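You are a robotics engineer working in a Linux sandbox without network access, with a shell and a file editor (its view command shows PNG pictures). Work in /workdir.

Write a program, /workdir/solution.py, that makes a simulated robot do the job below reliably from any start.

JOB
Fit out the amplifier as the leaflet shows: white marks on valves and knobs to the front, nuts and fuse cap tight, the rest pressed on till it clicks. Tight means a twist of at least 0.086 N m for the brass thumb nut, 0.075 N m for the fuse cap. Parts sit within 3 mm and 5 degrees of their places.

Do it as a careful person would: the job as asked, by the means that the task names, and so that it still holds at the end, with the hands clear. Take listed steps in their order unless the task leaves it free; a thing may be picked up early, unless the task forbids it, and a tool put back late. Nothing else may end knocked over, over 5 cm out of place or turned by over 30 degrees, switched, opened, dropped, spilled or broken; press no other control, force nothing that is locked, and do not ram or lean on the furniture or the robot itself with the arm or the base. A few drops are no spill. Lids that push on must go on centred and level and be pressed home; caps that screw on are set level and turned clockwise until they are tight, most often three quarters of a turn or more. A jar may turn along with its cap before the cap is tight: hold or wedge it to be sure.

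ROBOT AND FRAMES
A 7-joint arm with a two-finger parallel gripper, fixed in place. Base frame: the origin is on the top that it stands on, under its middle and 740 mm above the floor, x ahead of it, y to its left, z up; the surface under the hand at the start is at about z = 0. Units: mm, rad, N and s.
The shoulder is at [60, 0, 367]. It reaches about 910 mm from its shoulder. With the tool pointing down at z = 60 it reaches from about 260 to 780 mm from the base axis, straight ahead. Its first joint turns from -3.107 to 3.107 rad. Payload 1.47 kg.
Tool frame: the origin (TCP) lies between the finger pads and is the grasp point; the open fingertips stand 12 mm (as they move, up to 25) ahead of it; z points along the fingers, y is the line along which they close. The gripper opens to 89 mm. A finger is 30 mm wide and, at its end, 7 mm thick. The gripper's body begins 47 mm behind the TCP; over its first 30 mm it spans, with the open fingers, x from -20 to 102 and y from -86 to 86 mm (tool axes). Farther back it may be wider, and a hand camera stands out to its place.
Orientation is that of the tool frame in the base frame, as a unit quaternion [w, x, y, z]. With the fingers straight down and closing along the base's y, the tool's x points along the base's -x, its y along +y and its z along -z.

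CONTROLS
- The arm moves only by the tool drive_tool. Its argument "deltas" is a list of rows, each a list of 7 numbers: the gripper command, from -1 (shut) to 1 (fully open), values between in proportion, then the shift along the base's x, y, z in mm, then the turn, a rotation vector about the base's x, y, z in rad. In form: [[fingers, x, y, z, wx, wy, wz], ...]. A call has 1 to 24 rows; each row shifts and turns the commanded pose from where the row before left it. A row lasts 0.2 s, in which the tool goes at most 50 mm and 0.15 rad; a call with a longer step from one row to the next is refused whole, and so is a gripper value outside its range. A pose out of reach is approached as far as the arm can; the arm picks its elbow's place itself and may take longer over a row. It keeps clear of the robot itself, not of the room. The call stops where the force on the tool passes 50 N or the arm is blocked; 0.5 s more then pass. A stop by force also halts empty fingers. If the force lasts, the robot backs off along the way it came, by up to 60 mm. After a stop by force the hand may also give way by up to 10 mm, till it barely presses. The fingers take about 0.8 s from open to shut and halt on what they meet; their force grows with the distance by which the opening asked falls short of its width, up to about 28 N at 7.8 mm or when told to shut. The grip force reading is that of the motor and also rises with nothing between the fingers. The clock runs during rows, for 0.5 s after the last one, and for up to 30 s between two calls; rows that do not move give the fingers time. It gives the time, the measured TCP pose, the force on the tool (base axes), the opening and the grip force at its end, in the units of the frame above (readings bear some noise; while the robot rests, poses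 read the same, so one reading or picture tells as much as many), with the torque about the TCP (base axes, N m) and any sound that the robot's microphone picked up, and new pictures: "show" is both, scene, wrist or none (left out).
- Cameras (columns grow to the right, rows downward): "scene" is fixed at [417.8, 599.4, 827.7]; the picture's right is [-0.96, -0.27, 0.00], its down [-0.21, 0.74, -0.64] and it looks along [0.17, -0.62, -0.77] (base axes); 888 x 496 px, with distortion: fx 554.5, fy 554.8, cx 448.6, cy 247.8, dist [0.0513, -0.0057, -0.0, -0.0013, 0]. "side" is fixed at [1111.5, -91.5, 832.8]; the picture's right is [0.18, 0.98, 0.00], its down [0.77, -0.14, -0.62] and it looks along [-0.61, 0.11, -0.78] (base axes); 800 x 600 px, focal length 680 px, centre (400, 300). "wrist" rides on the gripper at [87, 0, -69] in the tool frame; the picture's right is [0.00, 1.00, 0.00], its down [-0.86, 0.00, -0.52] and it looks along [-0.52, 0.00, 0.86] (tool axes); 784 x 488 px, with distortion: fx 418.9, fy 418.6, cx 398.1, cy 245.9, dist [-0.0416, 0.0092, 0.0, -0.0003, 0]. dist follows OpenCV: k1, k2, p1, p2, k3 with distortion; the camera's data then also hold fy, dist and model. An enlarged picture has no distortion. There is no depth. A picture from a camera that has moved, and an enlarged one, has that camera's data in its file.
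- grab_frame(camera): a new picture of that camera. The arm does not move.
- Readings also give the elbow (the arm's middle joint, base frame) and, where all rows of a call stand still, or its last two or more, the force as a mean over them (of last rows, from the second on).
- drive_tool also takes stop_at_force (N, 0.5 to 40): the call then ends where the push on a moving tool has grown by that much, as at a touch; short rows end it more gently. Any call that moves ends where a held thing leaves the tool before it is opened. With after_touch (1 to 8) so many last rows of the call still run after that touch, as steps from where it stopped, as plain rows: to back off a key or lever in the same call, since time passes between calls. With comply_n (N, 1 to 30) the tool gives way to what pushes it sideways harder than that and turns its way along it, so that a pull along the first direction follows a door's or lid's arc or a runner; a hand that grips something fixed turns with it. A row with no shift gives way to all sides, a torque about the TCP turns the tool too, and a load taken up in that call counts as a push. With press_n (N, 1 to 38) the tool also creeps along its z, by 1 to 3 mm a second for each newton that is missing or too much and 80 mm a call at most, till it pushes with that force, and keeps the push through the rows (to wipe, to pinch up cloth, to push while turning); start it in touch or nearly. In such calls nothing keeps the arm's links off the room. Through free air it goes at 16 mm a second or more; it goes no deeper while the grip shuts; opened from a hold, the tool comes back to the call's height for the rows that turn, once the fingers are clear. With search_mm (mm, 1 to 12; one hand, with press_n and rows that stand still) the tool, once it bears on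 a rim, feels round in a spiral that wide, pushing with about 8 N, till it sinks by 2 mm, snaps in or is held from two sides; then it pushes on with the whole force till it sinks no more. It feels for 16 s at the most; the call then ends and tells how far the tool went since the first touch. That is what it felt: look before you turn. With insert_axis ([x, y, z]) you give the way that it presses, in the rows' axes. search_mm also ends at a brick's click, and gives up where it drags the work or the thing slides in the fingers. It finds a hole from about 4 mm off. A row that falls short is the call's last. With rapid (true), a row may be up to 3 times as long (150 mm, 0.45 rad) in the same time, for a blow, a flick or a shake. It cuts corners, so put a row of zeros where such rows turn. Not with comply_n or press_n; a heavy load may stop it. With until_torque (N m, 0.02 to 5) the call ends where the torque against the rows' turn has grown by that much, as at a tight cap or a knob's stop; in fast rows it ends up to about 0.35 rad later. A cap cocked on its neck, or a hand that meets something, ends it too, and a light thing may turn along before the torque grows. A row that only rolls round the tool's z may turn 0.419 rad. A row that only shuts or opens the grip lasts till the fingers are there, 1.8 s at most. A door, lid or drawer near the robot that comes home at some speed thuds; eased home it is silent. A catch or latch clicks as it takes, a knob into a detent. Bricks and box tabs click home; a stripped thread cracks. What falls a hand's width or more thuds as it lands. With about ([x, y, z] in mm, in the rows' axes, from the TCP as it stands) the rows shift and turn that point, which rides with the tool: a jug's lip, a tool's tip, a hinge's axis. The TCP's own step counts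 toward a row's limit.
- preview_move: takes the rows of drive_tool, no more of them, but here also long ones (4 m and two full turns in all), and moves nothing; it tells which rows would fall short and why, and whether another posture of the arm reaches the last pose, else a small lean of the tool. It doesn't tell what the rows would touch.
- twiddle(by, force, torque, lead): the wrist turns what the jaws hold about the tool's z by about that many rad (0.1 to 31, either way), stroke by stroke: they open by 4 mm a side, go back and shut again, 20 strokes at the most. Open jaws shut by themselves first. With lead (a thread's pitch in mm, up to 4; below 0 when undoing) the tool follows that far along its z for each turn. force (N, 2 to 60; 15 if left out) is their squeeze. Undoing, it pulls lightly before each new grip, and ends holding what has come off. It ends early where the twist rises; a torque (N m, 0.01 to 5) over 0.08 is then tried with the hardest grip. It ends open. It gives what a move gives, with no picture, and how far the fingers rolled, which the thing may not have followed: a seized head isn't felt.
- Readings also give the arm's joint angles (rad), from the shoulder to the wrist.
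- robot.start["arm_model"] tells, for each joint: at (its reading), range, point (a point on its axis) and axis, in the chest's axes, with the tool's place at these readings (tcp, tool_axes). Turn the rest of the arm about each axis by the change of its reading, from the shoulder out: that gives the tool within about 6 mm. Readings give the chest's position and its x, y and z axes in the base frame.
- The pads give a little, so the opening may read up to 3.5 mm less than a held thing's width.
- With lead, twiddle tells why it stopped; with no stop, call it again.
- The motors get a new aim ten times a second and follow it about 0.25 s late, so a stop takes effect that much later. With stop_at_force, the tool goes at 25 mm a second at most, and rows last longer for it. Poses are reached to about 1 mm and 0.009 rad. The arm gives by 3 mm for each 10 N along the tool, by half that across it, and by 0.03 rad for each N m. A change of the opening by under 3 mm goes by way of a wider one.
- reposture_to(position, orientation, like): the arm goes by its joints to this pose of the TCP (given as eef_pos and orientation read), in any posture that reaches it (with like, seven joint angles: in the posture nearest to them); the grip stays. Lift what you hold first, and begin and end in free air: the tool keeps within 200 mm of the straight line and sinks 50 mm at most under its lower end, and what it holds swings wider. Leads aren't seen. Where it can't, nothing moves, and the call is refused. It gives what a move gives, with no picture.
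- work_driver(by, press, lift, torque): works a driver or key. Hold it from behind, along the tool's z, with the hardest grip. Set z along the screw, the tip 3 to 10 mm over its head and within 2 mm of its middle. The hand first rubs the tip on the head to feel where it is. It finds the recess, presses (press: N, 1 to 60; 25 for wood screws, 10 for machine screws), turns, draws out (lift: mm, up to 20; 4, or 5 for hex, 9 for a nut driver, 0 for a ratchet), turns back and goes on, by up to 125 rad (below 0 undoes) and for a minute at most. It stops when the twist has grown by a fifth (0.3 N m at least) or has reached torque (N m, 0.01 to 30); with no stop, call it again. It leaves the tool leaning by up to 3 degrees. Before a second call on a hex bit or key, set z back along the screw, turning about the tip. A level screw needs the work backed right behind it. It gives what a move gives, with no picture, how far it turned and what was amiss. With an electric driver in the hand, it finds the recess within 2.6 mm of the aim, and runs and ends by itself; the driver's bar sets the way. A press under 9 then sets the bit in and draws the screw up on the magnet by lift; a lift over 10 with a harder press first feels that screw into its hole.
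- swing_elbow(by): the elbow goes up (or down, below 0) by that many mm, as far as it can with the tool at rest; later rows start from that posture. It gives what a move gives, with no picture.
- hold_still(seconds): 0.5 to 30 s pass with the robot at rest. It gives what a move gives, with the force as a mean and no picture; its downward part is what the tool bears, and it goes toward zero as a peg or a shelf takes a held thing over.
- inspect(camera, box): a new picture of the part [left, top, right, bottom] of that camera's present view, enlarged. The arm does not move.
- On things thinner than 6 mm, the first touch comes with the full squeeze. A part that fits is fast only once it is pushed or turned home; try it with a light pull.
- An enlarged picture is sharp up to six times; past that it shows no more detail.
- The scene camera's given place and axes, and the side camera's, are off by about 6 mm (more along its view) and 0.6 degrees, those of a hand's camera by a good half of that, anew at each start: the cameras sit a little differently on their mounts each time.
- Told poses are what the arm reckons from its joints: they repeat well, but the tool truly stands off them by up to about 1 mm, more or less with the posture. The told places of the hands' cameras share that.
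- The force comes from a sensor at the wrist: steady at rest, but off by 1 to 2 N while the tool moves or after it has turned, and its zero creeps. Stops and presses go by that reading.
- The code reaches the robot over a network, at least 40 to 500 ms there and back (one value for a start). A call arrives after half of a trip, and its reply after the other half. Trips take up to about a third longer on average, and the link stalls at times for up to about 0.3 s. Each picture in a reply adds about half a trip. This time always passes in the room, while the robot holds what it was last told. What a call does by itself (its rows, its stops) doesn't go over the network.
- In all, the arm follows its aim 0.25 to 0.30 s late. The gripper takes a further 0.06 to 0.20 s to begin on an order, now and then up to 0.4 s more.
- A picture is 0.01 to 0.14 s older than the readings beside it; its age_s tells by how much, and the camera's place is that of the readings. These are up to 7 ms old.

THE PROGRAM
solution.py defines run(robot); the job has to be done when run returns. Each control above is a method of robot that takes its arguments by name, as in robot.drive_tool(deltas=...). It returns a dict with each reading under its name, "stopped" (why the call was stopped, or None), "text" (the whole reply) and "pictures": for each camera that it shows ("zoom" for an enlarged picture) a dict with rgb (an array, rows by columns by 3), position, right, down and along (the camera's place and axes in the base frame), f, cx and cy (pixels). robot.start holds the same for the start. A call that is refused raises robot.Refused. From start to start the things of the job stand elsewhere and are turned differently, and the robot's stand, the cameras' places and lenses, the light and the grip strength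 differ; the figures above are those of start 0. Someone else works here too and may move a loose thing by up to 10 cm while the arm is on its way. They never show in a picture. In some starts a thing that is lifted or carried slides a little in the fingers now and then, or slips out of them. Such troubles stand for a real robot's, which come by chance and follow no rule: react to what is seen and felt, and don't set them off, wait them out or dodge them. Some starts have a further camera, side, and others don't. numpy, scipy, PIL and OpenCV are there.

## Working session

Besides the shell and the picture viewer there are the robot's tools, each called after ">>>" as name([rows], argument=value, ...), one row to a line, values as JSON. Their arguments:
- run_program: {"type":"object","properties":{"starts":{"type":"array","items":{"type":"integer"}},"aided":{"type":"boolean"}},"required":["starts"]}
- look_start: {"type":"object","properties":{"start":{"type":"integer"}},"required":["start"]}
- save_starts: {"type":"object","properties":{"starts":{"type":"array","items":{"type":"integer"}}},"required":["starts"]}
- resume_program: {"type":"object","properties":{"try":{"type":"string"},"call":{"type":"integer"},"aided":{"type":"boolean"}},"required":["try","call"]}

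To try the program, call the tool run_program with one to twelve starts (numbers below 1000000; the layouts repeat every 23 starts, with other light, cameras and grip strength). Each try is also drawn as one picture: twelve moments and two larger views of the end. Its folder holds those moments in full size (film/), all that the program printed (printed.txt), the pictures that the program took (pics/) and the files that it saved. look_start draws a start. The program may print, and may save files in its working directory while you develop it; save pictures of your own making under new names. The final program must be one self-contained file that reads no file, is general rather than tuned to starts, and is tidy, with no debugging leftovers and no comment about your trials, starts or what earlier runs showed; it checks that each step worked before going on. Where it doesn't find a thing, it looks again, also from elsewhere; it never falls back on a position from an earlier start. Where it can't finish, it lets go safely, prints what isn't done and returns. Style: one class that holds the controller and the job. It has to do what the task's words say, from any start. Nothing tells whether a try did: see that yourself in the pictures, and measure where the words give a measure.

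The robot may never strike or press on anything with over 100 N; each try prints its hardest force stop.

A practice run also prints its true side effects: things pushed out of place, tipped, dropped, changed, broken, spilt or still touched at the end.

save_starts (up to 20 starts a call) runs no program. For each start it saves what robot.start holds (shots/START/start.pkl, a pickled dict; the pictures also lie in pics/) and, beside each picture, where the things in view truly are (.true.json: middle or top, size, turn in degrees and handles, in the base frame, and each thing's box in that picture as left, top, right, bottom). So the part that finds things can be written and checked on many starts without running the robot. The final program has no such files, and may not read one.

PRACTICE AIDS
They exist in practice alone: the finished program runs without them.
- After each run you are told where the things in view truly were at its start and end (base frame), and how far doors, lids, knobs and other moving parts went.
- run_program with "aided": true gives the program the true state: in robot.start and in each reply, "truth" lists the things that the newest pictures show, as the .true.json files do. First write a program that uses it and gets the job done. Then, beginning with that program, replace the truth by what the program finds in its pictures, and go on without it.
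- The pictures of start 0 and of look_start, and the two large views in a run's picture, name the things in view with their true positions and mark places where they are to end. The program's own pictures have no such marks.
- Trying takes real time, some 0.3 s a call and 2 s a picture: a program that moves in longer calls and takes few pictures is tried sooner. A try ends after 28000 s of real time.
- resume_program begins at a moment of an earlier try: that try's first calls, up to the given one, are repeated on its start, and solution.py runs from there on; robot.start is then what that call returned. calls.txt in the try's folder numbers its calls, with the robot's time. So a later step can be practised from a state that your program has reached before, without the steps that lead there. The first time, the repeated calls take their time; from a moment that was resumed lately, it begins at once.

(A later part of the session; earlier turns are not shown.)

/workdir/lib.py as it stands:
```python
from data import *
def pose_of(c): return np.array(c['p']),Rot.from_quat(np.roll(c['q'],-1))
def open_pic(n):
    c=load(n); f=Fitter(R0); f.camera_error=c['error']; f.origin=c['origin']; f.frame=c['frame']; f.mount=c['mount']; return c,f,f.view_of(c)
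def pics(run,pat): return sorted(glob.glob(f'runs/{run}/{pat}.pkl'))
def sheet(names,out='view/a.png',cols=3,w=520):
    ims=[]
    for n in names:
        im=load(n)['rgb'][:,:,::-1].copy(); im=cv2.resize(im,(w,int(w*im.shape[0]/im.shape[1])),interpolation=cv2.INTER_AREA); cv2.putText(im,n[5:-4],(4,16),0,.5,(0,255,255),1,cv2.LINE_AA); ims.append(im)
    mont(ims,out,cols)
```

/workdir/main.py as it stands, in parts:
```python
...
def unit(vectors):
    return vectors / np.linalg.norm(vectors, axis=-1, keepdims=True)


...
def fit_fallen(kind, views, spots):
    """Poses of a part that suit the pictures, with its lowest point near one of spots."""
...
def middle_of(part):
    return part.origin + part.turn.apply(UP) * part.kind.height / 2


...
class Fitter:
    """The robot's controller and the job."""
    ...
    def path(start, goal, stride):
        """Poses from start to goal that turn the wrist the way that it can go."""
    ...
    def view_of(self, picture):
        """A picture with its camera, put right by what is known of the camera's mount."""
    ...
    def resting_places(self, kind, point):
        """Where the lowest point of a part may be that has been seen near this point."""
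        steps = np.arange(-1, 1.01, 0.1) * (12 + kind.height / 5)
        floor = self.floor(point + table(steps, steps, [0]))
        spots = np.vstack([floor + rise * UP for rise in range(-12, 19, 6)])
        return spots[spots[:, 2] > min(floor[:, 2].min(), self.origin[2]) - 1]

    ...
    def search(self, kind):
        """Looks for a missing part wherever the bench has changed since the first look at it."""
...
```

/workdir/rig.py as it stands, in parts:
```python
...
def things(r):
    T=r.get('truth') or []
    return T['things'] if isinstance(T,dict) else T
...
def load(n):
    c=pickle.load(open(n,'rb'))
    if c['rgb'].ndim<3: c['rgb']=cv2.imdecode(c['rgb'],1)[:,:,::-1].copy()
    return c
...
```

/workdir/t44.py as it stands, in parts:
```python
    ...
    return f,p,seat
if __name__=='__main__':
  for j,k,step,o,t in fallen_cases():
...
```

```bash
cd /workdir; sed -n 310,380p main.py; sed -n 958,972p main.py; cat t52.py; ls runs/033_start1004 runs/033_start1008 runs/033_start1006 | grep -v "^$" | tr '\n' ' ' | cut -c1-5000
```

```text
    for start, end, faces in shape.lines:
        if (faces @ (local - start)).max() > 0:
            add_line(start, end)
    return origin + turn.apply(np.vstack(points)), turn.apply(np.vstack(directions))


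def edge_offsets(view, points, directions, reach):
    """How far the picture's edges lie from these points, and along which normals."""
    rays = points - view.position
    normals = unit(np.cross(rays, directions))
    pixel = np.linalg.norm(rays[0]) / view.f
    count = int(max(4, 2 * reach / pixel))
    steps = np.arange(-count, count + 1) * pixel / 2
    strip = sample(view.light, project(view, points[:, None] + steps[:, None] * normals[:, None]))
    slope = np.nan_to_num(np.linalg.norm(np.gradient(strip, axis=1), axis=2))
    contrast = slope / np.nan_to_num(strip.mean(axis=2) + 0.003, nan=1) ** 0.7
    rising = np.diff(slope, axis=1) > 0
    peaks = contrast[:, 1:-1] * (rising[:, :-1] & ~rising[:, 1:])
    best = (np.sqrt(peaks) * (1.5 - np.abs(steps[1:-1]) / steps[-1])).argmax(axis=1)
    rows = np.arange(len(points))
    before, at, after = (slope[rows, best + i] for i in range(3))
    offsets = steps[best + 1] + pixel / 4 * (before - after) / (before - 2 * at + after - 1e-9)
    strength = peaks[rows, best]
    return offsets, normals, strength ** 2 / (strength ** 2 + 0.012 ** 2)


def fit_pose(shape, views, origin, turn, spread, axes=np.eye(3), reaches=(1.6, 1.0, 0.6, 0.4),
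             pivot=np.zeros(3)):
    """Moves a shape's outline onto the pictures' edges.

    spread is how far its point pivot may shift along and turn about each of axes. Returns the
    origin, the turn and the share of the outline that lies on edges.
    """
    moved = np.zeros(6)
    stiffness = np.diag(1 / np.maximum(spread, 1e-6) ** 2)
    for reach in reaches:
        slopes, offsets, weights, centre = [], [], [], origin + turn.apply(pivot)
        for view in views:
            points, directions = outline(shape, view.position, origin, turn)
            offset, normals, weight = edge_offsets(view, points, directions, reach)
            slopes.append(np.c_[normals @ axes.T, np.cross(points - centre, normals) @ axes.T])
            offsets.append(np.where(weight > 0, offset, 0))
            weights.append(weight)
        slopes, offsets, weights = np.vstack(slopes), np.hstack(offsets), np.hstack(weights)
        step = np.zeros(6)
        for _ in range(6):
            misses = offsets - slopes @ step
            weighted = slopes.T * weights / (1 + (3 * misses / reach) ** 2) ** 2 / 0.3 ** 2
            step = np.linalg.solve(weighted @ slopes + stiffness,
                                   weighted @ offsets - stiffness @ moved)
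        moved += step
        turn = Rot.from_rotvec(step[3:] @ axes) * turn
        origin = centre + step[:3] @ axes - turn.apply(pivot)
    return origin, turn, np.mean(weights * (np.abs(misses) < reach * 0.6))


def socket_matches(view, centre, yaw, half, pitch, turns=(0.0,)):
    """How well a valve socket matches at each point of a level patch, and those points."""
    def patch(half):
        steps = np.arange(-int(half / pitch), int(half / pitch) + 1) * pitch
        return np.dstack([*np.meshgrid(steps, steps), np.zeros((len(steps),) * 2)])

    points, face = centre + patch(half) @ spin(yaw).as_matrix().T, patch(13)
    grey = np.nan_to_num(sample(view.smooth, project(view, points))).mean(axis=2)
    matches = []
    for turn in turns:
        gap = np.min([np.linalg.norm(face - spin(turn).apply([x, y, z]), axis=2) - radius
                      for x, y, z, radius in SOCKET.holes], axis=0)
        template = np.clip(gap / pitch + 0.5, 0, 1).astype("f4")
        matches.append(cv2.matchTemplate(grey, template, cv2.TM_CCOEFF_NORMED))
    border = len(face) // 2

    # The loose parts

    def viewpoints(self, target, distance):
        """Poses that look down on target, the steepest first, each from a new place."""
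        eyes = []
        for lean, aside in product((PLUMB_LEAN, 0.4, 0.25, 0.1, -0.05), (0, -100, 100)):
            spot = target + aside * level(bearing(target) + np.pi / 2)
            yaw = bearing(spot)
            point, turn = self.vantage(spot - 55 * level(yaw), yaw, lean, distance)
            eye = point + turn.apply(self.mount.position)
            if reachable(point, turn) and all(np.linalg.norm(eye - other) > 80 for other in eyes):
                eyes.append(eye)
                yield point, turn

import importlib.util,glob,sys,time
import rig,main as new
from rig import *
spec=importlib.util.spec_from_file_location('old','src/main_v6.py'); old=importlib.util.module_from_spec(spec); spec.loader.exec_module(old)
print(np.array_equal(np.array(old.FIXTURES)[np.lexsort(np.array(old.FIXTURES).T)],np.array(new.FIXTURES)[np.lexsort(np.array(new.FIXTURES).T)]))
res=[]
for m in (old,new):
    class R: start={'orientation':[0,0,1,0],'eef_pos':[300,0,300]}
    f=m.Fitter(R); cs=[load(n) for n in sorted(glob.glob('runs/031_start119/01[3-5]_x_scan.pkl'))]
    f.camera_error,f.origin,f.frame=cs[0]['error'],cs[0]['origin'],cs[0]['frame']
    views=[f.view_of(c) for c in cs]; f.overlook=lambda side,first:(views,f.on_chassis([260,-10,-50]))
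    f.accept(f.scan(1,0))
    out=[(p.kind.name,*p.origin.round(3),round(p.score,4),p.turn.as_rotvec().round(4)[2]) for p in f.loose]
    for p in f.loose:
        w=f.best_grasp(p,f.on_chassis([*p.kind.seats[0],0])); out.append(w and round(w.cost,3))
    for p in f.loose[:3]:
        w=f.best_move(p); out.append(w and round(w.cost,3))
    res.append(out)
print(res[0]==res[1],len(res[0])); print(res[1][-10:])
runs/033_start1004: 001_x_find_chassis.pkl 002_x_calibrate.pkl 003_x_calibrate.pkl 004_x_calibrate.pkl 005_x_calibrate.pkl 006_x_calibrate.pkl 007_x_calibrate.pkl 008_x_calibrate.pkl 009_x_calibrate.pkl 010_x_x.pkl 011_x_x.pkl 012_x_x.pkl 013_x_scan.pkl 014_x_scan.pkl 015_x_scan.pkl 016_x_scan.pkl 017_x_scan.pkl 018_x_scan.pkl 019_cov_sight.pkl 020_cov_sight.pkl 021_cov_measure_hold.pkl 022_cov_measure_hold.pkl 023_cov_measure_hold.pkl 024_cov_seat_match.pkl 025_nut_sight.pkl 026_nut_sight.pkl 027_nut_measure_hold.pkl 028_nut_scan.pkl 029_nut_scan.pkl 030_nut_scan.pkl 031_nut_seat_match.pkl 032_nut_seat_match.pkl 033_nut_search.pkl 034_nut_search.pkl 035_nut_search.pkl 036_nut_search.pkl 037_nut_identify.pkl 038_nut_identify.pkl 039_nut_identify.pkl 040_nut_measure_hold.pkl 041_nut_measure_hold.pkl 042_nut_sight.pkl 043_nut_sight.pkl 044_nut_measure_hold.pkl 045_nut_measure_hold.pkl 046_nut_measure_hold.pkl 047_nut_seat_match.pkl 048_nut_sight.pkl 049_nut_sight.pkl 050_nut_measure_hold.pkl 051_nut_measure_hold.pkl 052_nut_measure_hold.pkl 053_nut_measure_hold.pkl 054_nut_measure_hold.pkl 055_nut_measure_hold.pkl 056_nut_measure_hold.pkl 057_nut_sight.pkl 058_nut_scan.pkl 059_nut_scan.pkl 060_nut_scan.pkl 061_nut_seat_match.pkl 062_nut_seat_match.pkl 063_nut_search.pkl 064_nut_identify.pkl 065_nut_identify.pkl 066_nut_identify.pkl 067_nut_search.pkl 068_nut_search.pkl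 069_nut_search.pkl 070_nut_search.pkl 071_nut_search.pkl 072_nut_search.pkl 073_nut_search.pkl 074_nut_search.pkl 075_nut_scan.pkl 076_nut_scan.pkl 077_nut_scan.pkl 078_nut_scan.pkl 079_nut_scan.pkl 080_nut_scan.pkl 081_nut_seat_match.pkl 082_nut_seat_match.pkl 083_nut_search.pkl 084_nut_search.pkl 085_nut_search.pkl 086_nut_search.pkl 087_nut_search.pkl 088_nut_search.pkl 089_nut_search.pkl 090_nut_identify.pkl 091_nut_identify.pkl 092_nut_identify.pkl 093_nut_scan.pkl 094_nut_scan.pkl 095_nut_scan.pkl 096_nut_seat_match.pkl 097_nut_seat_match.pkl 098_nut_search.pkl 099_nut_identify.pkl 100_nut_identify.pkl 101_nut_identify.pkl 102_nut_search.pkl 103_nut_search.pkl 104_nut_search.pkl 105_nut_search.pkl 106_nut_search.pkl 107_nut_search.pkl 108_nut_search.pkl 109_nut_search.pkl 110_nut_scan.pkl 111_nut_scan.pkl 112_nut_scan.pkl 113_nut_scan.pkl 114_nut_scan.pkl 115_nut_scan.pkl 116_nut_seat_match.pkl 117_nut_seat_match.pkl 118_nut_search.pkl 119_nut_search.pkl 120_nut_search.pkl 121_nut_search.pkl 122_nut_search.pkl 123_nut_search.pkl 124_nut_search.pkl 125_nut_identify.pkl 126_nut_identify.pkl 127_nut_identify.pkl 128_nut_search.pkl 129_nut_search.pkl 130_nut_scan.pkl 131_nut_scan.pkl 132_nut_scan.pkl 133_nut_scan.pkl 134_nut_scan.pkl 135_nut_scan.pkl 136_nut_seat_match.pkl 137_nut_seat_match.pkl 138_nut_search.pkl 139_nut_search.pkl 140_nut_search.pkl 141_nut_search.pkl 142_nut_search.pkl 143_nut_search.pkl 144_nut_search.pkl 145_nut_identify.pkl 146_nut_identify.pkl 147_nut_identify.pkl 148_nut_search.pkl 149_nut_search.pkl calls.txt film film.png log.txt pics printed.txt solution.py trace.txt runs/033_start1006: 001_x_find_chassis.pkl 002_x_calibrate.pkl 003_x_calibrate.pkl 004_x_calibrate.pkl 005_x_calibrate.pkl 006_x_calibrate.pkl 007_x_calibrate.pkl 008_x_calibrate.pkl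 009_x_calibrate.pkl 010_x_x.pkl 011_x_x.pkl 012_x_x.pkl 013_x_scan.pkl 014_x_scan.pkl 015_x_scan.pkl 016_x_scan.pkl 017_x_scan.pkl 018_x_scan.pkl 019_cov_sight.pkl 020_cov_sight.pkl 021_cov_measure_hold.pkl 022_cov_measure_hold.pkl 023_cov_measure_hold.pkl 024_cov_seat_match.pkl 025_nut_sight.pkl 026_nut_sight.pkl 027_nut_measure_hold.pkl 028_nut_scan.pkl 029_nut_scan.pkl 030_nut_scan.pkl 031_nut_seat_match.pkl 032_nut_seat_match.pkl 033_nut_search.pkl 034_nut_search.pkl 035_nut_search.pkl 036_nut_search.pkl 037_nut_search.pkl 038_nut_search.pkl 039_nut_search.pkl 040_nut_search.pkl 041_nut_search.pkl 042_nut_scan.pkl 043_nut_scan.pkl 044_nut_scan.pkl 045_nut_scan.pkl 046_nut_scan.pkl 047_nut_scan.pkl 048_nut_seat_match.pkl 049_nut_seat_match.pkl 050_nut_search.pkl 051_nut_search.pkl 052_nut_search.pkl 053_nut_search.pkl 054_nut_search.pkl 055_nut_search.pkl 056_nut_search.pkl 057_nut_search.pkl 058_nut_search.pkl 059_nut_scan.pkl 060_nut_scan.pkl 061_nut_scan.pkl 062_nut_scan.pkl 063_nut_scan.pkl 064_nut_scan.pkl 065_nut_seat_match.pkl 066_nut_seat_match.pkl 067_nut_search.pkl 068_nut_search.pkl 069_nut_search.pkl 070_nut_search.pkl 071_nut_search.pkl 072_nut_search.pkl 073_nut_search.pkl 074_nut_search.pkl 075_nut_search.pkl 076_nut_sight.pkl 077_nut_sight.pkl 078_nut_measure_hold.pkl 079_nut_measure_hold.pkl 080_nut_measure_hold.pkl 081_nut_seat_match.pkl 082_nut_scan.pkl 083_nut_scan.pkl 084_nut_scan.pkl 085_nut_seat_match.pkl 086_nut_seat_match.pkl 087_nut_search.pkl 088_nut_search.pkl 089_nut_search.pkl 090_nut_search.pkl 091_nut_search.pkl 092_nut_search.pkl 093_nut_search.pkl 094_nut_search.pkl 095_nut_search.pkl 096_nut_scan.pkl 097_nut_scan.pkl 098_nut_scan.pkl 099_nut_scan.pkl 100_nut_scan.pkl 101_nut_scan.pkl 102_nut_seat_match.pkl 103_nut_seat_match.pkl 104_nu
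```

```bash
cd /workdir; cat rig.py; cat src/wrapper.py; cat src/dropwrap.py; cat pl.py
```

```text
from main import *
import pickle,time,os
np.set_printoptions(precision=2,suppress=True,linewidth=200)
NAMES={'transformer cover':COVER,'long fuse':FUSE,'brass thumb nut':NUT,'blue can capacitor':CAPACITOR,'small valve':SMALL_VALVE,'large valve':LARGE_VALVE,'valve guard':GUARD,'fuse cap':FUSE_CAP,'red lamp lens':LENS,'large volume knob':LARGE_KNOB,'small input knob':SMALL_KNOB}
SHORT=dict(zip([k.name for k in LEAFLET],'cov nut cap sv lv gu fu fc le lk sk'.split()))
def true_part(t):
    k=NAMES[t['name']]
    return Record(kind=k,origin=np.array([*t['centre'][:2],12.]),turn=spin(wrap(np.radians(t['yaw']))))
def things(r):
    T=r.get('truth') or []
    return T['things'] if isinstance(T,dict) else T
class Spy:
    def __init__(s,robot): s.robot=robot; s.start=robot.start; s.Refused=robot.Refused; s.n=0; s.last=robot.start; s.log=open('trace.txt','w'); s.where=''; s.wall=-999
    def __getattr__(s,name):
        def call(**kw):
            s.n+=1; r=s.last=getattr(s.robot,name)(**kw)
            if name not in('inspect','grab_frame'):
                d=np.array(kw.get('deltas',[[0]*7])); o={k:v for k,v in kw.items() if k not in('deltas','show')}
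                extra=[l for l in r['text'].split('\n') if l.startswith(('heard','stopped','out of','felt','the '))]
                print(s.n,s.where,'t',r['time'],'n',len(d),'g %.2f'%d[0,0],d[:,1:].sum(0),o,'p',r['eef_pos'],'F',r['force'],'M',r['moment'],'op',r['opening'],r['grasp_force'],'el',r.get('elbow'),name,'q',r['joint angles'],extra,file=s.log,flush=True)
                e=r['elbow']; s.wall=max(s.wall,-(e[0]+e[1])*.7071)
                if r['stopped'] and 'changed by as much' not in r['text'] and 'torque' not in r['text']: print('      ##',r['text'].replace('\n',' | ')[-400:])
                for l in extra:
                    if l.startswith(('heard','out of','the ')) or l.startswith('stopped') and 'changed by as much' not in l and 'torque' not in l: print('      #',s.n,'t',r['time'],l[:200])
            return r
        return call
class Rig(Fitter):
    def __init__(s,robot):
        super().__init__(Spy(robot)); s.count_=0; s.debug=0,0; s.kind='x'; s.stack=[]; s.seen=[]
        for name in 'find_chassis calibrate scan sight take measure_hold hover insert lower press_home release screw_on tighten seems_seated seat_match approach align travel mark_error press_on identify search shift put_back set_down'.split(): s.wrap(name)
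    def wrap(s,name):
        fn=getattr(s,name)
        def call(*a,**k):
            s.stack.append(name); s.robot.where='/'.join(s.stack)
            try: r=fn(*a,**k)
            finally: s.stack.pop(); s.robot.where='/'.join(s.stack)
            h=getattr(s,'after_'+name,None)
            if h: h(r,*a)
            return r
        setattr(s,name,call)
    def t(s): return '[%d t%.0f]'%(s.robot.n,s.reading['time'])
    def fit(s,kind,seat):
        s.kind=SHORT[kind.name]; print(s.t(),'==',kind.name,s.loc(seat)); return super().fit(kind,seat)
    def survey(s,sides,wanted):
        old=[p.origin for p in s.loose]; super().survey(sides,wanted)
        print(s.t(),'survey',len(s.loose),'min %.2f'%min([p.score for p in s.loose]+[1]),'missing',[k.name for k in LEAFLET if s.lacks(k)],' '.join('%s(%.0f,%.0f %.2f)'%(SHORT[p.kind.name],*s.loc(p.origin)[:2],p.score) for p in s.loose if old and min(np.linalg.norm(p.origin-o) for o in old)>3))
    def reposture(s,*a):
        q=s.reading['joint angles']; super().reposture(*a)
        if s.origin is not None: print(s.t(),'reposture',q[2],q[4])
    def after_calibrate(s,r): print(s.t(),'cal',s.camera_error[:3],np.degrees(s.camera_error[3:]),s.origin,'%.2f'%np.degrees(s.front()))
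    def adjust(s,S):
        r=super().adjust(S); print('  BA',len(S),'%.2f %.2f'%(r.mean(),r.max())); return r
    def after_identify(s,r,kind,point,view,patch): 
        print(s.t(),'identify',SHORT[kind.name],s.loc(point),patch.sum(),r and (s.loc(middle_of(r)),'axis',s.frame.inv().apply(r.turn.apply(UP)),'%.2f'%r.score),s.told(kind,point))
    def told(s,kind,point):
        t=s.nearest(kind,point); return t and ('true',s.loc(t['centre']),t.get('tilt'))
    def shift(s,part,w):
        l=lambda R:np.degrees(np.arccos(min(1,-R.apply(UP)[2])))
        print(s.t(),'shift',SHORT[part.kind.name],s.loc(middle_of(part)),'yaw %.0f lean %.0f -> %.0f'%(np.degrees(heading(w.pose[1])),l(w.pose[1]),np.degrees(w.last_lean)),'to',s.loc(w.origin),'lying',w.lying,'drop %.0f cost %.0f'%(w.drop,w.cost),'off',w.offset); super().shift(part,w)
    def push(s,part,pose,stroke):
        print(s.t(),'push',s.loc(pose[0]),s.frame.inv().apply(stroke)); super().push(part,pose,stroke)
    def after_approach(s,r,kind,seat):
        part,w=r
        if w: print('   grasp',s.loc(part.origin),'turn %.1f'%np.degrees((part.turn*s.frame.inv()).as_rotvec()[2]),'yaw %.0f lean %.0f cost %.0f'%(np.degrees(w.yaw),np.degrees(w.lean),w.cost))
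    def nearest(s,kind,c):
        T=[t for t in things(s.robot.last) if NAMES.get(t['name']) is kind]
        return min(T,key=lambda t:np.linalg.norm(np.array(t['centre'])-c)) if T else None
    def after_measure_hold(s,r,*a):
        p=s.held; P,R=s.pose(); turn=R*p.tilt; c=s.foot()+turn.apply(UP)*p.kind.height/2; t=s.nearest(p.kind,c)
        print('   hold',p.offset,'tilt',np.degrees((p.tilt*Rot.from_rotvec([np.pi,0,0])).as_euler('zyx')),'op',s.reading['opening'],'slid %.1f'%r,*(('true-est',R.inv().apply(t['centre']-c),'yaw %.1f'%np.degrees(wrap(np.radians(t['yaw'])-turn.as_euler('ZYX')[0]))) if t else ()))
    def recover(s,kind):
        print('   TROUBLE',s.t(),'at',s.loc(s.pose()[0])); super().recover(kind)
    def after_lower(s,r,*a): print('   lower %.1f'%s.gap(a[0]),'xy',(s.foot()-a[0])[:2],s.reading['force'])
    def after_press_home(s,r,seat,*a): print('   pressed',s.foot()-seat,s.reading['force'])
    def after_mark_error(s,r,kind,seat,turn):
        t=s.nearest(kind,seat+UP*kind.height/2); print('   mark %.1f'%np.degrees(r),t and t['yaw'])
    def after_tighten(s,r,*a): print(s.t(),'  tighten %.3f'%r)
    def after_seat_match(s,r,*a):
        s.debug=r
        if 'search' in s.stack: print('   seat match %.2f %d'%r)
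    def after_seems_seated(s,r,kind,seat,turn):
        t=s.nearest(kind,seat+UP*kind.height/2); print(s.t(),'  seat' if r else '  UNSEATED','(%.2f %d)'%s.debug,t and (t['centre'],t['yaw']))
    def look(s,points):
        v=super().look(points); r=s.robot.last; s.count_+=1
        pic=dict(r['pictures']['zoom']); pic['rgb']=cv2.imencode('.png',pic['rgb'][:,:,::-1])[1]
        pic.update(p=s.reading['eef_pos'],q=s.reading['orientation'],opening=s.reading['opening'],joints=s.reading['joint angles'],truth=r.get('truth'),time=r.get('time'),error=s.camera_error,origin=s.origin,frame=s.frame,mount=s.mount,call=s.robot.n,
            held=s.held and (s.held.kind.name,s.held.offset,s.held.tilt))
        pickle.dump(pic,open(f'{s.count_:03d}_{s.kind}_{s.stack[-1] if s.stack else "x"}.pkl','wb'))
        for t in things(r):
            if t['name'] in NAMES:
                k=NAMES[t['name']]; c=np.array(t['centre'])
                known=[p.origin for p in s.loose+s.fitted if p.kind is k]+([s.foot()] if s.held and s.held.kind is k else [])
                if s.loose and known and min(np.linalg.norm((c-o)[:2]) for o in known)>5 and not(s.held and s.held.kind is k) and (t['name'],tuple(c)) not in s.seen:
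                    s.seen.append((t['name'],tuple(c))); print('   !!',s.t(),t['name'],s.loc(c),t.get('tilt'))
        return v
    def loc(s,p): return s.frame.inv().apply(np.array(p)-s.origin)
def load(n):
    c=pickle.load(open(n,'rb'))
    if c['rgb'].ndim<3: c['rgb']=cv2.imdecode(c['rgb'],1)[:,:,::-1].copy()
    return c
class Dropper(Rig):
    """practice only: lets go of the part on the way"""
    drop=None
    def drive(s,steps,**o):
        if s.drop is not None and s.held and 'travel' in s.stack and len(steps)>=4 and np.linalg.norm(np.sum(steps,0)[:2])>60:
            k=min(int(s.drop*len(steps)),len(steps),22); s.drop=None; w=min(1,2*(s.held.width+14)/FULL_OPENING-1)
            steps=list(steps)+[STILL]*2
            rows=[[-1. if i<k else w,*map(float,st)] for i,st in enumerate(steps[:k+2])]
            s.note(s.robot.drive_tool(deltas=rows,show='none')); print('   DROP',s.held.kind.name,'at',s.loc(s.foot())); s.aim=s.pose()
            s.note(s.robot.drive_tool(deltas=[[w,0,0,20,0,0,0]]*2,show='none')); s.aim=s.pose()
            s.opening=0; return super().drive([STILL])
        return super().drive(steps,**o)

class Tester(Dropper):
    """practice only: drops chosen parts once"""
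    plan={}
    def hover(s,seat,turn):
        k=SHORT[s.held.kind.name]
        if k in s.plan and 'set_down' not in s.stack: s.drop=s.plan.pop(k)
        return super().hover(seat,turn)
    def recover(s,kind):
        s.tries+=1
        if s.tries>3: raise KeyError
        super().recover(kind)
    def carry_out(s,kind,seat):
        s.tries=0
        try: super().carry_out(kind,seat)
        except (LookupError,RuntimeError):
            print('GIVEN UP',kind.name); s.withdraw(); s.fitted.append(Record(kind=kind,origin=seat,turn=s.frame))
            if kind is COVER: raise RuntimeError('cover')
            s.loose=[p for p in s.loose if p.stands]

class Leaner(Rig):
    """practice only: leaned grasps on threaded parts, a trouble while screwing, a low hold on the lens"""
    lean=14; once=()
    def best_grasp(s,part,seat):
        import main
        old=main.LEANS
        if part.kind.thread and (part.kind is FUSE_CAP or not s.count(NUT,s.fitted)): main.LEANS=np.radians([s.lean])
        try: return super().best_grasp(part,seat)
        finally: main.LEANS=old
    def roll(s,angle,*a,**o):
        k=(s.kind,len(s.fitted))
        if s.held is None and angle>1 and k not in s.once and k!=('nut',1):
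            s.rolls=getattr(s,'rolls',0)+1
            if s.rolls>=s.after: s.rolls=0; s.once+=(k,); raise RuntimeError('injected')
        return super().roll(angle,*a,**o)
    def take_upright(s,part,seat):
        print(s.t(),'  take_upright',part.origin-seat); super().take_upright(part,seat)
    def press_home(s,seat,since):
        if s.held.kind is LENS and 'lens' not in s.once:
            s.once+=('lens',); print('   lens not pressed'); s.sounds.append('pop'); return
        super().press_home(seat,since)
import sys; sys.path.insert(0,'/workdir')
from rig import *
import traceback
def run(robot):
    out=sys.stdout; sys.stdout=open('log.txt','w',buffering=1)
    t0=time.time(); f=Rig(robot)
    try: f.run()
    except Exception: print(traceback.format_exc()[-900:])
    print('real %.0f wall %.0f fitted %d'%(time.time()-t0,f.robot.wall,len(f.fitted))); sys.stdout=out; print(open('log.txt').read().splitlines()[-1])
import sys; sys.path.insert(0,'/workdir')
from rig import *
import traceback
def run(robot):
    out=sys.stdout; sys.stdout=open('log.txt','w',buffering=1)
    t0=time.time(); f=Tester(robot); rng=np.random.default_rng(int(abs(robot.start['pictures']['scene']['position'][0])*1000)%100000)
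    f.plan={str(k):round(rng.uniform(.1,1.0),2) for k in rng.choice(list(KEYS),N,replace=False)}; print(f.plan)
    try: f.run()
    except Exception: print(traceback.format_exc()[-1200:])
    print('real %.0f wall %.0f fitted %d'%(time.time()-t0,f.robot.wall,len(f.fitted))); sys.stdout=out; print(open('log.txt').read().splitlines()[-1])
KEYS='cov nut cap sv lv gu fu fc le lk sk'.split(); N=4
import re
class Patch:
    def __init__(p,fn='/workdir/main.py'): p.fn=fn; p.s=open(fn).read()
    def rep(p,a,b,n=1):
        assert p.s.count(a)==n,(a,p.s.count(a)); p.s=p.s.replace(a,b)
    def find(p,name):
        m=re.search(r'\n(    @staticmethod\n)?    def %s\(.*?(?=\n    (?:def |@|# )|\n\ndef |\Z)'%name,p.s,re.S); assert m,name; return m
    def method(p,name,new):
        m=p.find(name); p.s=p.s[:m.start()]+('\n'+new.strip('\n')+'\n' if new else '')+p.s[m.end():]
    def after(p,name,new):
        m=p.find(name); p.s=p.s[:m.end()]+'\n'+new.strip('\n')+'\n'+p.s[m.end():]
    def func(p,name,new):
        m=re.search(r'\n(@[^\n]*\n)?def %s\(.*?(?=\n\n\n)'%name,p.s,re.S); assert m,name
        p.s=p.s[:m.start()]+('\n'+new.strip('\n') if new else '')+p.s[m.end()+(0 if new else 2):]
    def save(p): open(p.fn,'w').write(p.s)
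```

```bash
cd /workdir; grep -n "" runs/033_start1004/log.txt | sed -n 8,45p | cut -c1-230; echo ------; grep -n "lamp lens" runs/033_start1008/log.txt | head -3; awk '/== lamp lens/{f=1} f' runs/033_start1008/log.txt | head -40 | cut -c1-230; ls runs/033_start1008 | grep le_ | tr '\n' ' '; ls runs/*/*_identify.pkl | sed 's/.*\/[0-9]*_//' | sort | uniq -c
```

```text
8:      # 36 t 42.7 out of reach, approached as far as the arm can: row 1
9:      # 38 t 43.9 out of reach, approached as far as the arm can: row 1
10:      # 42 t 48.1 out of reach, approached as far as the arm can: row 1
11:      # 44 t 50.6 out of reach, approached as far as the arm can: row 1
12:[54 t73] survey 16 min 0.57 missing [] 
13:[54 t73] == transformer cover [ 0. 62.  0.]
14:   grasp [-199.82   83.24  -50.  ] turn 3.0 yaw 48 lean 0 cost 20
15:   hold [-0.18  0.27 33.62] tilt [-90.11   0.36  -0.23] op 70.0 slid 0.3 true-est [-0.54  0.39 -1.92] yaw -0.3
16:   hold [-0.15  0.52 33.67] tilt [-90.03   0.73  -0.3 ] op 70.0 slid 0.3 true-est [-1.04 -0.24 -1.86] yaw 0.3
17:   hold [-0.19  0.36 33.7 ] tilt [-90.05   0.81  -0.3 ] op 70.0 slid 0.2 true-est [-0.32 -0.45 -0.99] yaw 0.4
18:   lower 0.1 xy [0.39 0.  ] [0.3, 0.2, 0.0]
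19:   pressed [0.39 0.   0.07] [0.3, 0.2, 0.0]
20:[75 t111]   seat (0.58 -1) ([457.0, -59.0, 86.0], 135.0)
21:[75 t111] == brass thumb nut [-22.  62.  47.]
22:   grasp [-285.14   87.95  -50.  ] turn 0.0 yaw 25 lean 0 cost 14
23:   hold [-0.21  0.08 28.48] tilt [-109.98    0.28    0.31] op 17.2 slid 0.5 true-est [-0.64 -0.73 -0.88] yaw -1.2
24:      ## ] | opening: 0.0 | grasp_force: 19.9 | joint angles: [-0.278, 0.571, -0.086, 1.941, 0.077, 0.621, -1.658] | elbow: [253.0, -60.0, 584.9] | joints allow a turn about the tool's z of: [5.236, -2.094] | chest position: [-
25:      # 92 t 131.8 stopped in row 8: the held thing left the tool; the commanded pose is now the measured one
26:Trouble: the brass thumb nut slipped out of the fingers.
27:   TROUBLE [93 t133] at [-173.81   76.84   48.07]
28:   !! [97 t139] brass thumb nut [-233.28   69.47  -40.03] 90
29:   seat match 0.06 -3
30:   seat match 0.17 -3
31:      # 114 t 164.6 out of reach, approached as far as the arm can: row 1
32:      # 116 t 165.9 out of reach, approached as far as the arm can: row 1
33:      # 119 t 170.2 out of reach, approached as far as the arm can: row 1
34:[125 t181] identify nut [-236.73   68.25  -42.  ] 105 (array([-234.04,   66.81,  -39.07]), 'axis', array([-0.32,  0.52,  0.79]), '0.44') ('true', array([-233.28,   69.47,  -40.03]), 90)
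35:[125 t181] survey 15 min 0.44 missing [] nut(-232,63 0.44)
36:[125 t181] == brass thumb nut [-22.  62.  47.]
37:[125 t181] shift nut [-234.04   66.81  -39.07] yaw -104 lean 38 -> -0 to [ 336. -100.  -50.] lying False drop 0 cost 65 off [ 7. -0. 31.]
38:      # 126 t 187.3 out of reach, approached as far as the arm can: row 1
39:   hold [ 7.05  0.   30.13] tilt [78.35  0.02  0.4 ] op 14.5 slid 0.0 true-est [0.03 0.25 1.17] yaw -100.3
40:   hold [ 6.9   0.45 29.66] tilt [78.35  0.21  0.4 ] op 13.9 slid 0.7 true-est [-0.18  0.03  1.81] yaw -102.2
41:   hold [ 6.85  0.71 29.4 ] tilt [78.35  0.37  0.39] op 13.9 slid 0.4 true-est [-0.41 -0.53  2.37] yaw -102.2
42:   lower 4.6 xy [-0.29  0.84] [-0.2, -0.2, 0.5]
43:   grasp [-340.18   88.03  -50.  ] turn 0.0 yaw 45 lean 0 cost 14
44:   hold [-0.12  0.36 29.18] tilt [-89.87  -0.38  -0.32] op 18.2 slid 0.4 true-est [-0.33 -0.7  -1.57] yaw -0.1
45:   hold [-0.16  0.11 29.05] tilt [-89.88  -0.41  -0.33] op 18.2 slid 0.3 true-est [ 0.34 -0.42 -0.75] yaw 0.0
------
221:[1040 t1526] == lamp lens [-52. -54.   0.]
224:   DROP lamp lens at [-156.29  -74.64   25.32]
225:Trouble: the lamp lens slipped out of the fingers.
[1040 t1526] == lamp lens [-52. -54.   0.]
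   grasp [-320.4  -107.79  -50.  ] turn 0.0 yaw 145 lean -14 cost 61
   hold [ 5.46  0.17 29.39] tilt [10.11 14.78  0.21] op 16.6 slid 1.1 true-est [ 1.03 -1.43 -0.71] yaw -1.0
   DROP lamp lens at [-156.29  -74.64   25.32]
Trouble: the lamp lens slipped out of the fingers.
   TROUBLE [1054 t1545] at [-154.68  -75.86   95.13]
[1062 t1555] survey 3 min 0.66 missing [] le(-217,-70 0.72)
[1062 t1555] == lamp lens [-52. -54.   0.]
   grasp [-218.15  -67.83  -50.  ] turn 0.0 yaw 45 lean 0 cost 32
Trouble: the lamp lens is no longer where it was.
   TROUBLE [1067 t1563] at [-218.24  -68.26  -21.47]
   seat match 0.42 -3
   seat match 0.59 -3
[1088 t1598] identify le [-217.96  -70.56  -42.  ] 256 (array([-218.65,  -69.38,  -40.72]), 'axis', array([-0.6 , -0.8 ,  0.01]), '0.62') ('true', array([-219.02,  -68.33,  -40.87]), 90)
[1088 t1598] survey 3 min 0.62 missing [] le(-214,-63 0.62)
[1088 t1598] == lamp lens [-52. -54.   0.]
[1088 t1598] shift le [-218.65  -69.38  -40.72] yaw 8 lean 0 -> -0 to [336.  -36.5 -41.5] lying True drop 0 cost 569 off [ 1.97  0.   19.99]
   hold [ 2.53  0.   20.11] tilt [ 57.75 -89.83 148.  ] op 16.3 slid 0.0 true-est [-0.42  1.   -1.85] yaw 179.9
   hold [ 2.53  0.   20.11] tilt [ 57.75 -89.83 148.  ] op 16.3 slid 0.0 true-est [-0.02  0.77 -1.54] yaw 179.2
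   hold [ 2.53  0.   20.11] tilt [ 57.75 -89.83 148.  ] op 16.3 slid 0.0 true-est [-0.27  0.38 -1.78] yaw 179.1
   lower -2.2 xy [-0.1   0.83] [-0.3, -0.4, 0.8]
   seat match 0.38 -3
   seat match 0.57 -3
      # 1109 t 1646.7 out of reach, approached as far as the arm can: row 1
      # 1111 t 1648.7 out of reach, approached as far as the arm can: row 1
      # 1113 t 1650.0 out of reach, approached as far as the arm can: row 1
      # 1119 t 1658.1 out of reach, approached as far as the arm can: row 1
[1122 t1665] identify le [338.62 -46.01 -42.  ] 177 (array([336.07, -43.48, -39.47]), 'axis', array([-0.02, -0.04,  1.  ]), '0.61') ('true', array([336.07, -43.89, -41.87]), 90)
[1122 t1665] shift le [336.07 -43.48 -39.47] yaw 151 lean 8 -> 6 to [336.16 -44.16 -49.74] lying False drop 0 cost 55 off [-8.36 -0.12 28.17]
      # 1124 t 1685.1 out of reach, approached as far as the arm can: row 1
   hold [-8.09 -0.01 28.51] tilt [150.5   -5.32   1.87] op 15.4 slid 0.1 true-est [ 3.75 -0.48  2.58] yaw -30.1
   hold [-8.06  0.16 28.6 ] tilt [150.5   -5.3    1.87] op 15.4 slid 0.2 true-est [ 5.16 -0.29  2.16] yaw -29.4
   hold [-8.05 -0.12 28.62] tilt [150.5   -5.21   1.87] op 15.4 slid 0.3 true-est [3.9  1.29 2.83] yaw -29.5
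   lower 2.7 xy [-0.27  0.16] [0.0, 0.2, 0.1]
   grasp [334.   -47.78 -49.74] turn 74.4 yaw 45 lean 0 cost 24
Trouble: the fingers did not close on the lamp lens.
   TROUBLE [1150 t1716] at [334.87 -45.94 -21.07]
[1161 t1728] survey 3 min 0.65 missing [] 
[1161 t1728] == lamp lens [-52. -54.   0.]
   grasp [333.45 -46.71 -50.  ] turn 0.0 yaw 45 lean 0 cost 32
165_le_sight.pkl 166_le_sight.pkl 167_le_measure_hold.pkl 168_le_scan.pkl 169_le_scan.pkl 170_le_scan.pkl 171_le_sight.pkl 172_le_sight.pkl 173_le_scan.pkl 174_le_scan.pkl 175_le_scan.pkl 176_le_seat_match.pkl 177_le_seat_match.pkl 178_le_search.pkl 179_le_identify.pkl 180_le_identify.pkl 181_le_identify.pkl 182_le_seat_match.pkl 183_le_seat_match.pkl 184_le_search.pkl 185_le_identify.pkl 186_le_identify.pkl 187_le_identify.pkl 188_le_measure_hold.pkl 189_le_measure_hold.pkl 190_le_measure_hold.pkl 191_le_sight.pkl 192_le_sight.pkl 193_le_scan.pkl 194_le_scan.pkl 195_le_scan.pkl 196_le_sight.pkl 197_le_sight.pkl      16 cap_identify.pkl
    121 cov_identify.pkl
      9 fc_identify.pkl
    322 fu_identify.pkl
     81 gu_identify.pkl
      6 le_identify.pkl
    117 lk_identify.pkl
     18 lv_identify.pkl
     24 nut_identify.pkl
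     72 sv_identify.pkl
```

```bash
cd /workdir; cat > t53.py <<'E'
import glob,re,collections,numpy as np
D=collections.defaultdict(list)
for f in sorted(glob.glob('runs/0[23]*/log.txt')):
    k=None;first=False
    for l in open(f):
        m=re.search(r'== (.*) \[',l)
        if m: k=m.group(1)
        if l.startswith('   grasp'): first=True
        m=re.search(r'hold .* op ([\d.]+)',l)
        if m and first and k: D[k].append(float(m.group(1))); first=False
for k,v in D.items(): print(k,len(v),np.round(np.percentile(v,[0,2,10,50,90,98,100]),1))
E
python3 t53.py; cat t46.py
```

```text
transformer cover 60 [54.  54.1 69.8 70.  70.1 70.1 70.1]
brass thumb nut 104 [13.9 17.  17.2 17.8 18.1 18.1 18.2]
capacitor 101 [29.1 29.2 29.5 29.7 30.  30.1 30.1]
small valve 96 [27.1 27.1 27.2 27.6 28.3 28.5 28.5]
large valve 96 [31.2 31.2 31.5 31.9 32.1 32.4 32.6]
valve guard 99 [43.9 43.9 43.9 44.6 44.9 44.9 44.9]
fuse 49 [5.9 5.9 5.9 6.  6.4 6.5 6.5]
fuse cap 44 [21.6 21.8 21.9 22.  22.1 22.1 22.1]
lamp lens 51 [16.3 16.3 16.5 16.8 17.2 17.3 17.6]
large knob 46 [13.6 33.4 35.8 36.  36.  36.1 36.1]
small knob 44 [21.4 21.5 21.6 21.6 21.8 21.8 22.1]
from lib import *
import sys
ims=[]
for a in sys.argv[1:]:
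    run,n=a.split(':'); g=pics(run,n+'_*')
    c,f,v=open_pic(g[0])
    im=(255*(v.rgb/255.)**0.8).astype(np.uint8)[:,:,::-1].copy()
    if c['held']:
        name,off,tilt=c['held']; k=[k for k in LEAFLET if k.name==name][0]; P,R=pose_of(c); overlay(v,k,P+R.apply(off),R*tilt,im,(0,255,0),16)
    cv2.putText(im,g[0][5:-4],(4,16),0,.5,(0,255,255),1,cv2.LINE_AA); ims.append(im)
mont(ims,'view/a.png',3,600)
```

```bash
cd /workdir; ls runs/*/*_{nut,le,fc}_identify.pkl | tr '\n' ' '; cat > t54.py <<'E'
from rig import *
import glob,sys
def mont(ims,fn,cols,w):
    ims=[cv2.resize(i,(w,int(w*i.shape[0]/i.shape[1])),interpolation=cv2.INTER_CUBIC) for i in ims]
    h=max(i.shape[0] for i in ims); ims=[np.pad(i,((0,h-i.shape[0]),(0,0),(0,0))) for i in ims]
    while len(ims)%cols: ims.append(0*ims[0])
    cv2.imwrite(fn,np.vstack([np.hstack(ims[i:i+cols]) for i in range(0,len(ims),cols)]))
def fitter(c):
    class R: start={'orientation':[0,0,1,0],'eef_pos':[300,0,300]}
    f=Fitter(R); f.camera_error,f.origin,f.frame,f.mount=c['error'],c['origin'],c['frame'],c['mount']; return f
def open_(run,n):
    c=load(glob.glob('runs/%s/%03d_*.pkl'%(run,n))[0]); f=fitter(c); return c,f,f.view_of(c)
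if __name__=='__main__':
    ims=[]
    for a in sys.argv[1:]:
        run,ns=a.split(':')
        for n in ns.split(','):
            c,f,v=open_(run,int(n)); im=v.rgb[:,:,::-1].copy(); h,w=im.shape[:2]; im=im[h//5:-h//5,w//3:-w//3].copy(); cv2.putText(im,run[-4:]+':'+n,(4,16),0,.5,(0,255,255),1,cv2.LINE_AA); ims.append(im)
    mont(ims,'view/a.png',6,260)
E
python3 t54.py 033_start1004:37,38,39,64,65,66 033_start1008:179,180,181,185,186,187
```

```text
runs/030_start111/034_nut_identify.pkl runs/030_start111/035_nut_identify.pkl runs/030_start111/036_nut_identify.pkl runs/033_start1001/038_nut_identify.pkl runs/033_start1001/039_nut_identify.pkl runs/033_start1001/040_nut_identify.pkl runs/033_start1004/037_nut_identify.pkl runs/033_start1004/038_nut_identify.pkl runs/033_start1004/039_nut_identify.pkl runs/033_start1004/064_nut_identify.pkl runs/033_start1004/065_nut_identify.pkl runs/033_start1004/066_nut_identify.pkl runs/033_start1004/090_nut_identify.pkl runs/033_start1004/091_nut_identify.pkl runs/033_start1004/092_nut_identify.pkl runs/033_start1004/099_nut_identify.pkl runs/033_start1004/100_nut_identify.pkl runs/033_start1004/101_nut_identify.pkl runs/033_start1004/125_nut_identify.pkl runs/033_start1004/126_nut_identify.pkl runs/033_start1004/127_nut_identify.pkl runs/033_start1004/145_nut_identify.pkl runs/033_start1004/146_nut_identify.pkl runs/033_start1004/147_nut_identify.pkl runs/033_start1006/251_fc_identify.pkl runs/033_start1006/252_fc_identify.pkl runs/033_start1006/253_fc_identify.pkl runs/033_start1006/257_fc_identify.pkl runs/033_start1006/258_fc_identify.pkl runs/033_start1006/259_fc_identify.pkl runs/033_start1006/263_fc_identify.pkl runs/033_start1006/264_fc_identify.pkl runs/033_start1006/265_fc_identify.pkl runs/033_start1008/179_le_identify.pkl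 runs/033_start1008/180_le_identify.pkl runs/033_start1008/181_le_identify.pkl runs/033_start1008/185_le_identify.pkl runs/033_start1008/186_le_identify.pkl runs/033_start1008/187_le_identify.pkl 
```

View /workdir/view/a.png

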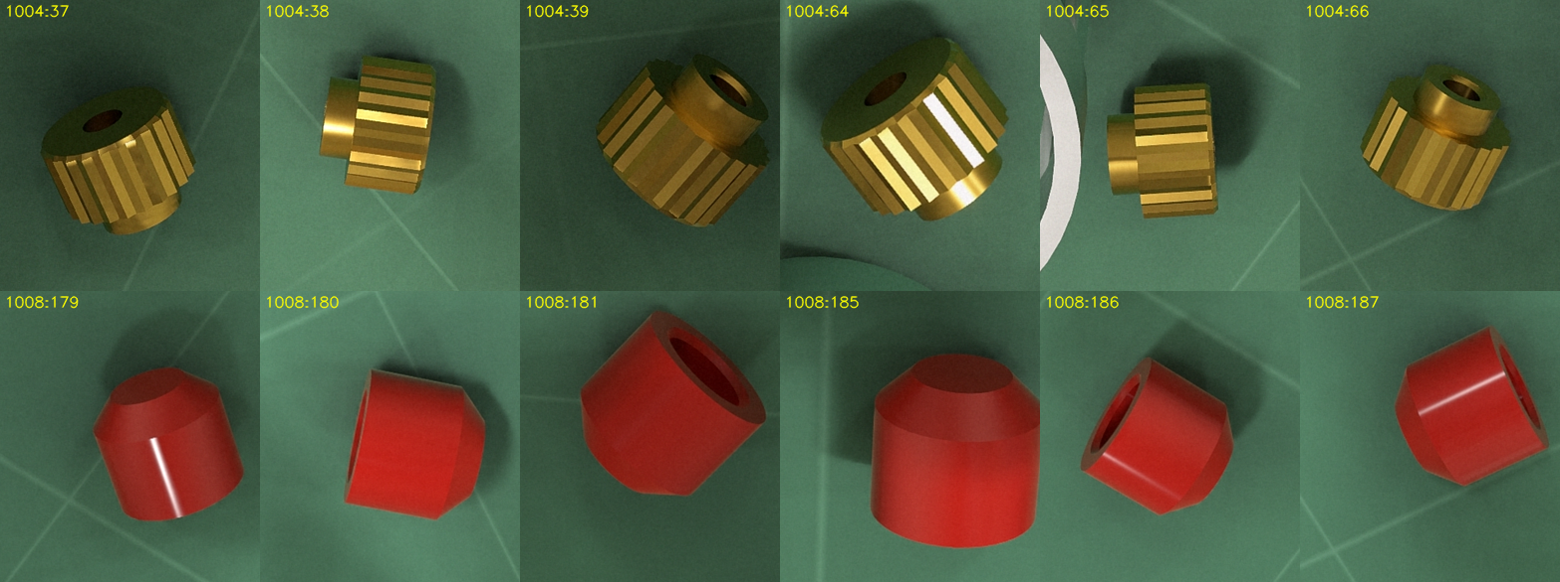

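```bash
cd /workdir; cat > t55.py <<'E'
from t54 import *
import re,collections
KIND={v:[k for k in LEAFLET if k.name==n][0] for n,v in SHORT.items()}
def cases(short):
    out=[]
    for d in sorted(glob.glob('runs/*')):
        fs=sorted(glob.glob(d+'/*_%s_identify.pkl'%short)); groups=[]
        for f in fs:
            n=int(os.path.basename(f)[:3])
            if groups and groups[-1][-1][0]==n-1 and len(groups[-1])<3: groups[-1].append((n,f))
            else: groups.append([(n,f)])
        out+=[[f for n,f in g] for g in groups]
    return out
def setup(g,kind):
    cs=[load(f) for f in g]; f=fitter(cs[0]); views=[f.view_of(c) for c in cs]
    A=np.zeros((3,3));b=np.zeros(3)
    for v in views:
        r=unit((np.array(v.rgb.shape[1::-1])/2-v.centre)/v.f@v.axes[:2]+v.axes[2]); P=np.eye(3)-np.outer(r,r); A+=P; b+=P@v.position
    point=np.linalg.solve(A+1e-9*np.eye(3),b)
    T=[t for c in cs for t in things(c) if NAMES.get(t['name']) is kind]
    t=min(T,key=lambda t:np.linalg.norm(t['centre']-point)) if T else None
    return f,views,point,t
if __name__=='__main__':
  for short in sys.argv[1].split(','):
    kind=KIND[short]
    for g in cases(short)[:int(sys.argv[2]) if len(sys.argv)>2 else 99]:
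        f,views,point,t=setup(g,kind); t0=time.time()
        parts=sorted(fit_fallen(kind,views,f.resting_places(kind,point)),key=lambda p:-p.score)
        d=t and np.linalg.norm(t['centre']-point)
        print(g[0][5:-13],len(g),f.frame.inv().apply(point-f.origin).round(0),'true',t and (round(d),t.get('tilt')),'%.0fs'%(time.time()-t0),end=' | ')
        shown=[]
        for p in parts:
            if any(np.linalg.norm(p.turn.apply(UP)-q.turn.apply(UP))<.2 and np.linalg.norm(middle_of(p)-middle_of(q))<2 for q in shown): continue
            shown.append(p); print('%.2f t%.0f e%.1f'%(p.score,np.degrees(np.arccos(p.turn.apply(UP)[2])),np.linalg.norm(middle_of(p)-t['centre']) if t else -1),end='; ')
            if len(shown)>3: break
        print()
E
python3 t55.py nut,le,fc
```

```text
030_start111/034_nut 3 [-340.   31.  -35.] true (7, 0) 3s | 0.83 t0 e0.9; 0.74 t16 e2.6; 0.62 t173 e5.1; 0.55 t43 e5.8; 
033_start1001/038_nut 3 [-285.   38.  -40.] true (6, 0) 3s | 0.78 t0 e0.8; 0.56 t180 e5.1; 0.55 t157 e5.1; 0.45 t148 e2.8; 
033_start1004/037_nut 3 [-237.   68.  -39.] true (4, 90) 3s | 0.43 t14 e3.1; 0.43 t27 e3.2; 0.41 t21 e0.9; 0.40 t88 e1.1; 
033_start1004/064_nut 3 [336. -50. -39.] true (2, 90) 3s | 0.42 t31 e2.5; 0.42 t90 e1.2; 0.40 t12 e3.8; 0.38 t28 e3.0; 
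033_start1004/090_nut 3 [336. -50. -38.] true (2, 90) 3s | 0.43 t29 e2.6; 0.42 t25 e1.5; 0.42 t90 e0.9; 0.40 t13 e3.6; 
033_start1004/099_nut 3 [335. -50. -39.] true (2, 90) 3s | 0.41 t93 e1.2; 0.41 t12 e3.7; 0.40 t29 e3.3; 0.39 t60 e0.9; 
033_start1004/125_nut 3 [335. -50. -39.] true (2, 90) 3s | 0.40 t13 e3.6; 0.40 t28 e3.1; 0.40 t23 e2.6; 0.40 t95 e1.1; 
033_start1004/145_nut 3 [335. -50. -39.] true (1, 90) 3s | 0.41 t20 e2.0; 0.39 t49 e2.3; 0.39 t96 e1.2; 0.39 t14 e1.4; 
033_start1008/179_le 3 [-217.  -71.  -40.] true (3, 90) 3s | 0.62 t90 e1.1; 0.60 t16 e1.2; 0.60 t5 e1.0; 0.56 t177 e1.3; 
033_start1008/185_le 3 [338. -46. -40.] true (4, 90) 3s | 0.60 t3 e2.8; 0.58 t20 e2.3; 0.58 t18 e2.4; 0.58 t85 e0.2; 
033_start1006/251_fc 3 [-210.  -89.  -47.] true (10, 90) 4s | 0.60 t87 e2.0; 0.58 t92 e2.2; 0.35 t116 e2.2; 0.34 t70 e3.0; 
033_start1006/257_fc 3 [336. -45. -48.] true (11, 90) 4s | 0.65 t91 e1.2; 0.62 t90 e1.2; 0.43 t75 e2.2; 0.42 t103 e3.5; 
033_start1006/263_fc 3 [333. -50. -49.] true (12, 90) 4s | 0.47 t77 e2.3; 0.47 t92 e1.3; 0.47 t90 e1.7; 0.43 t108 e3.2; 
```

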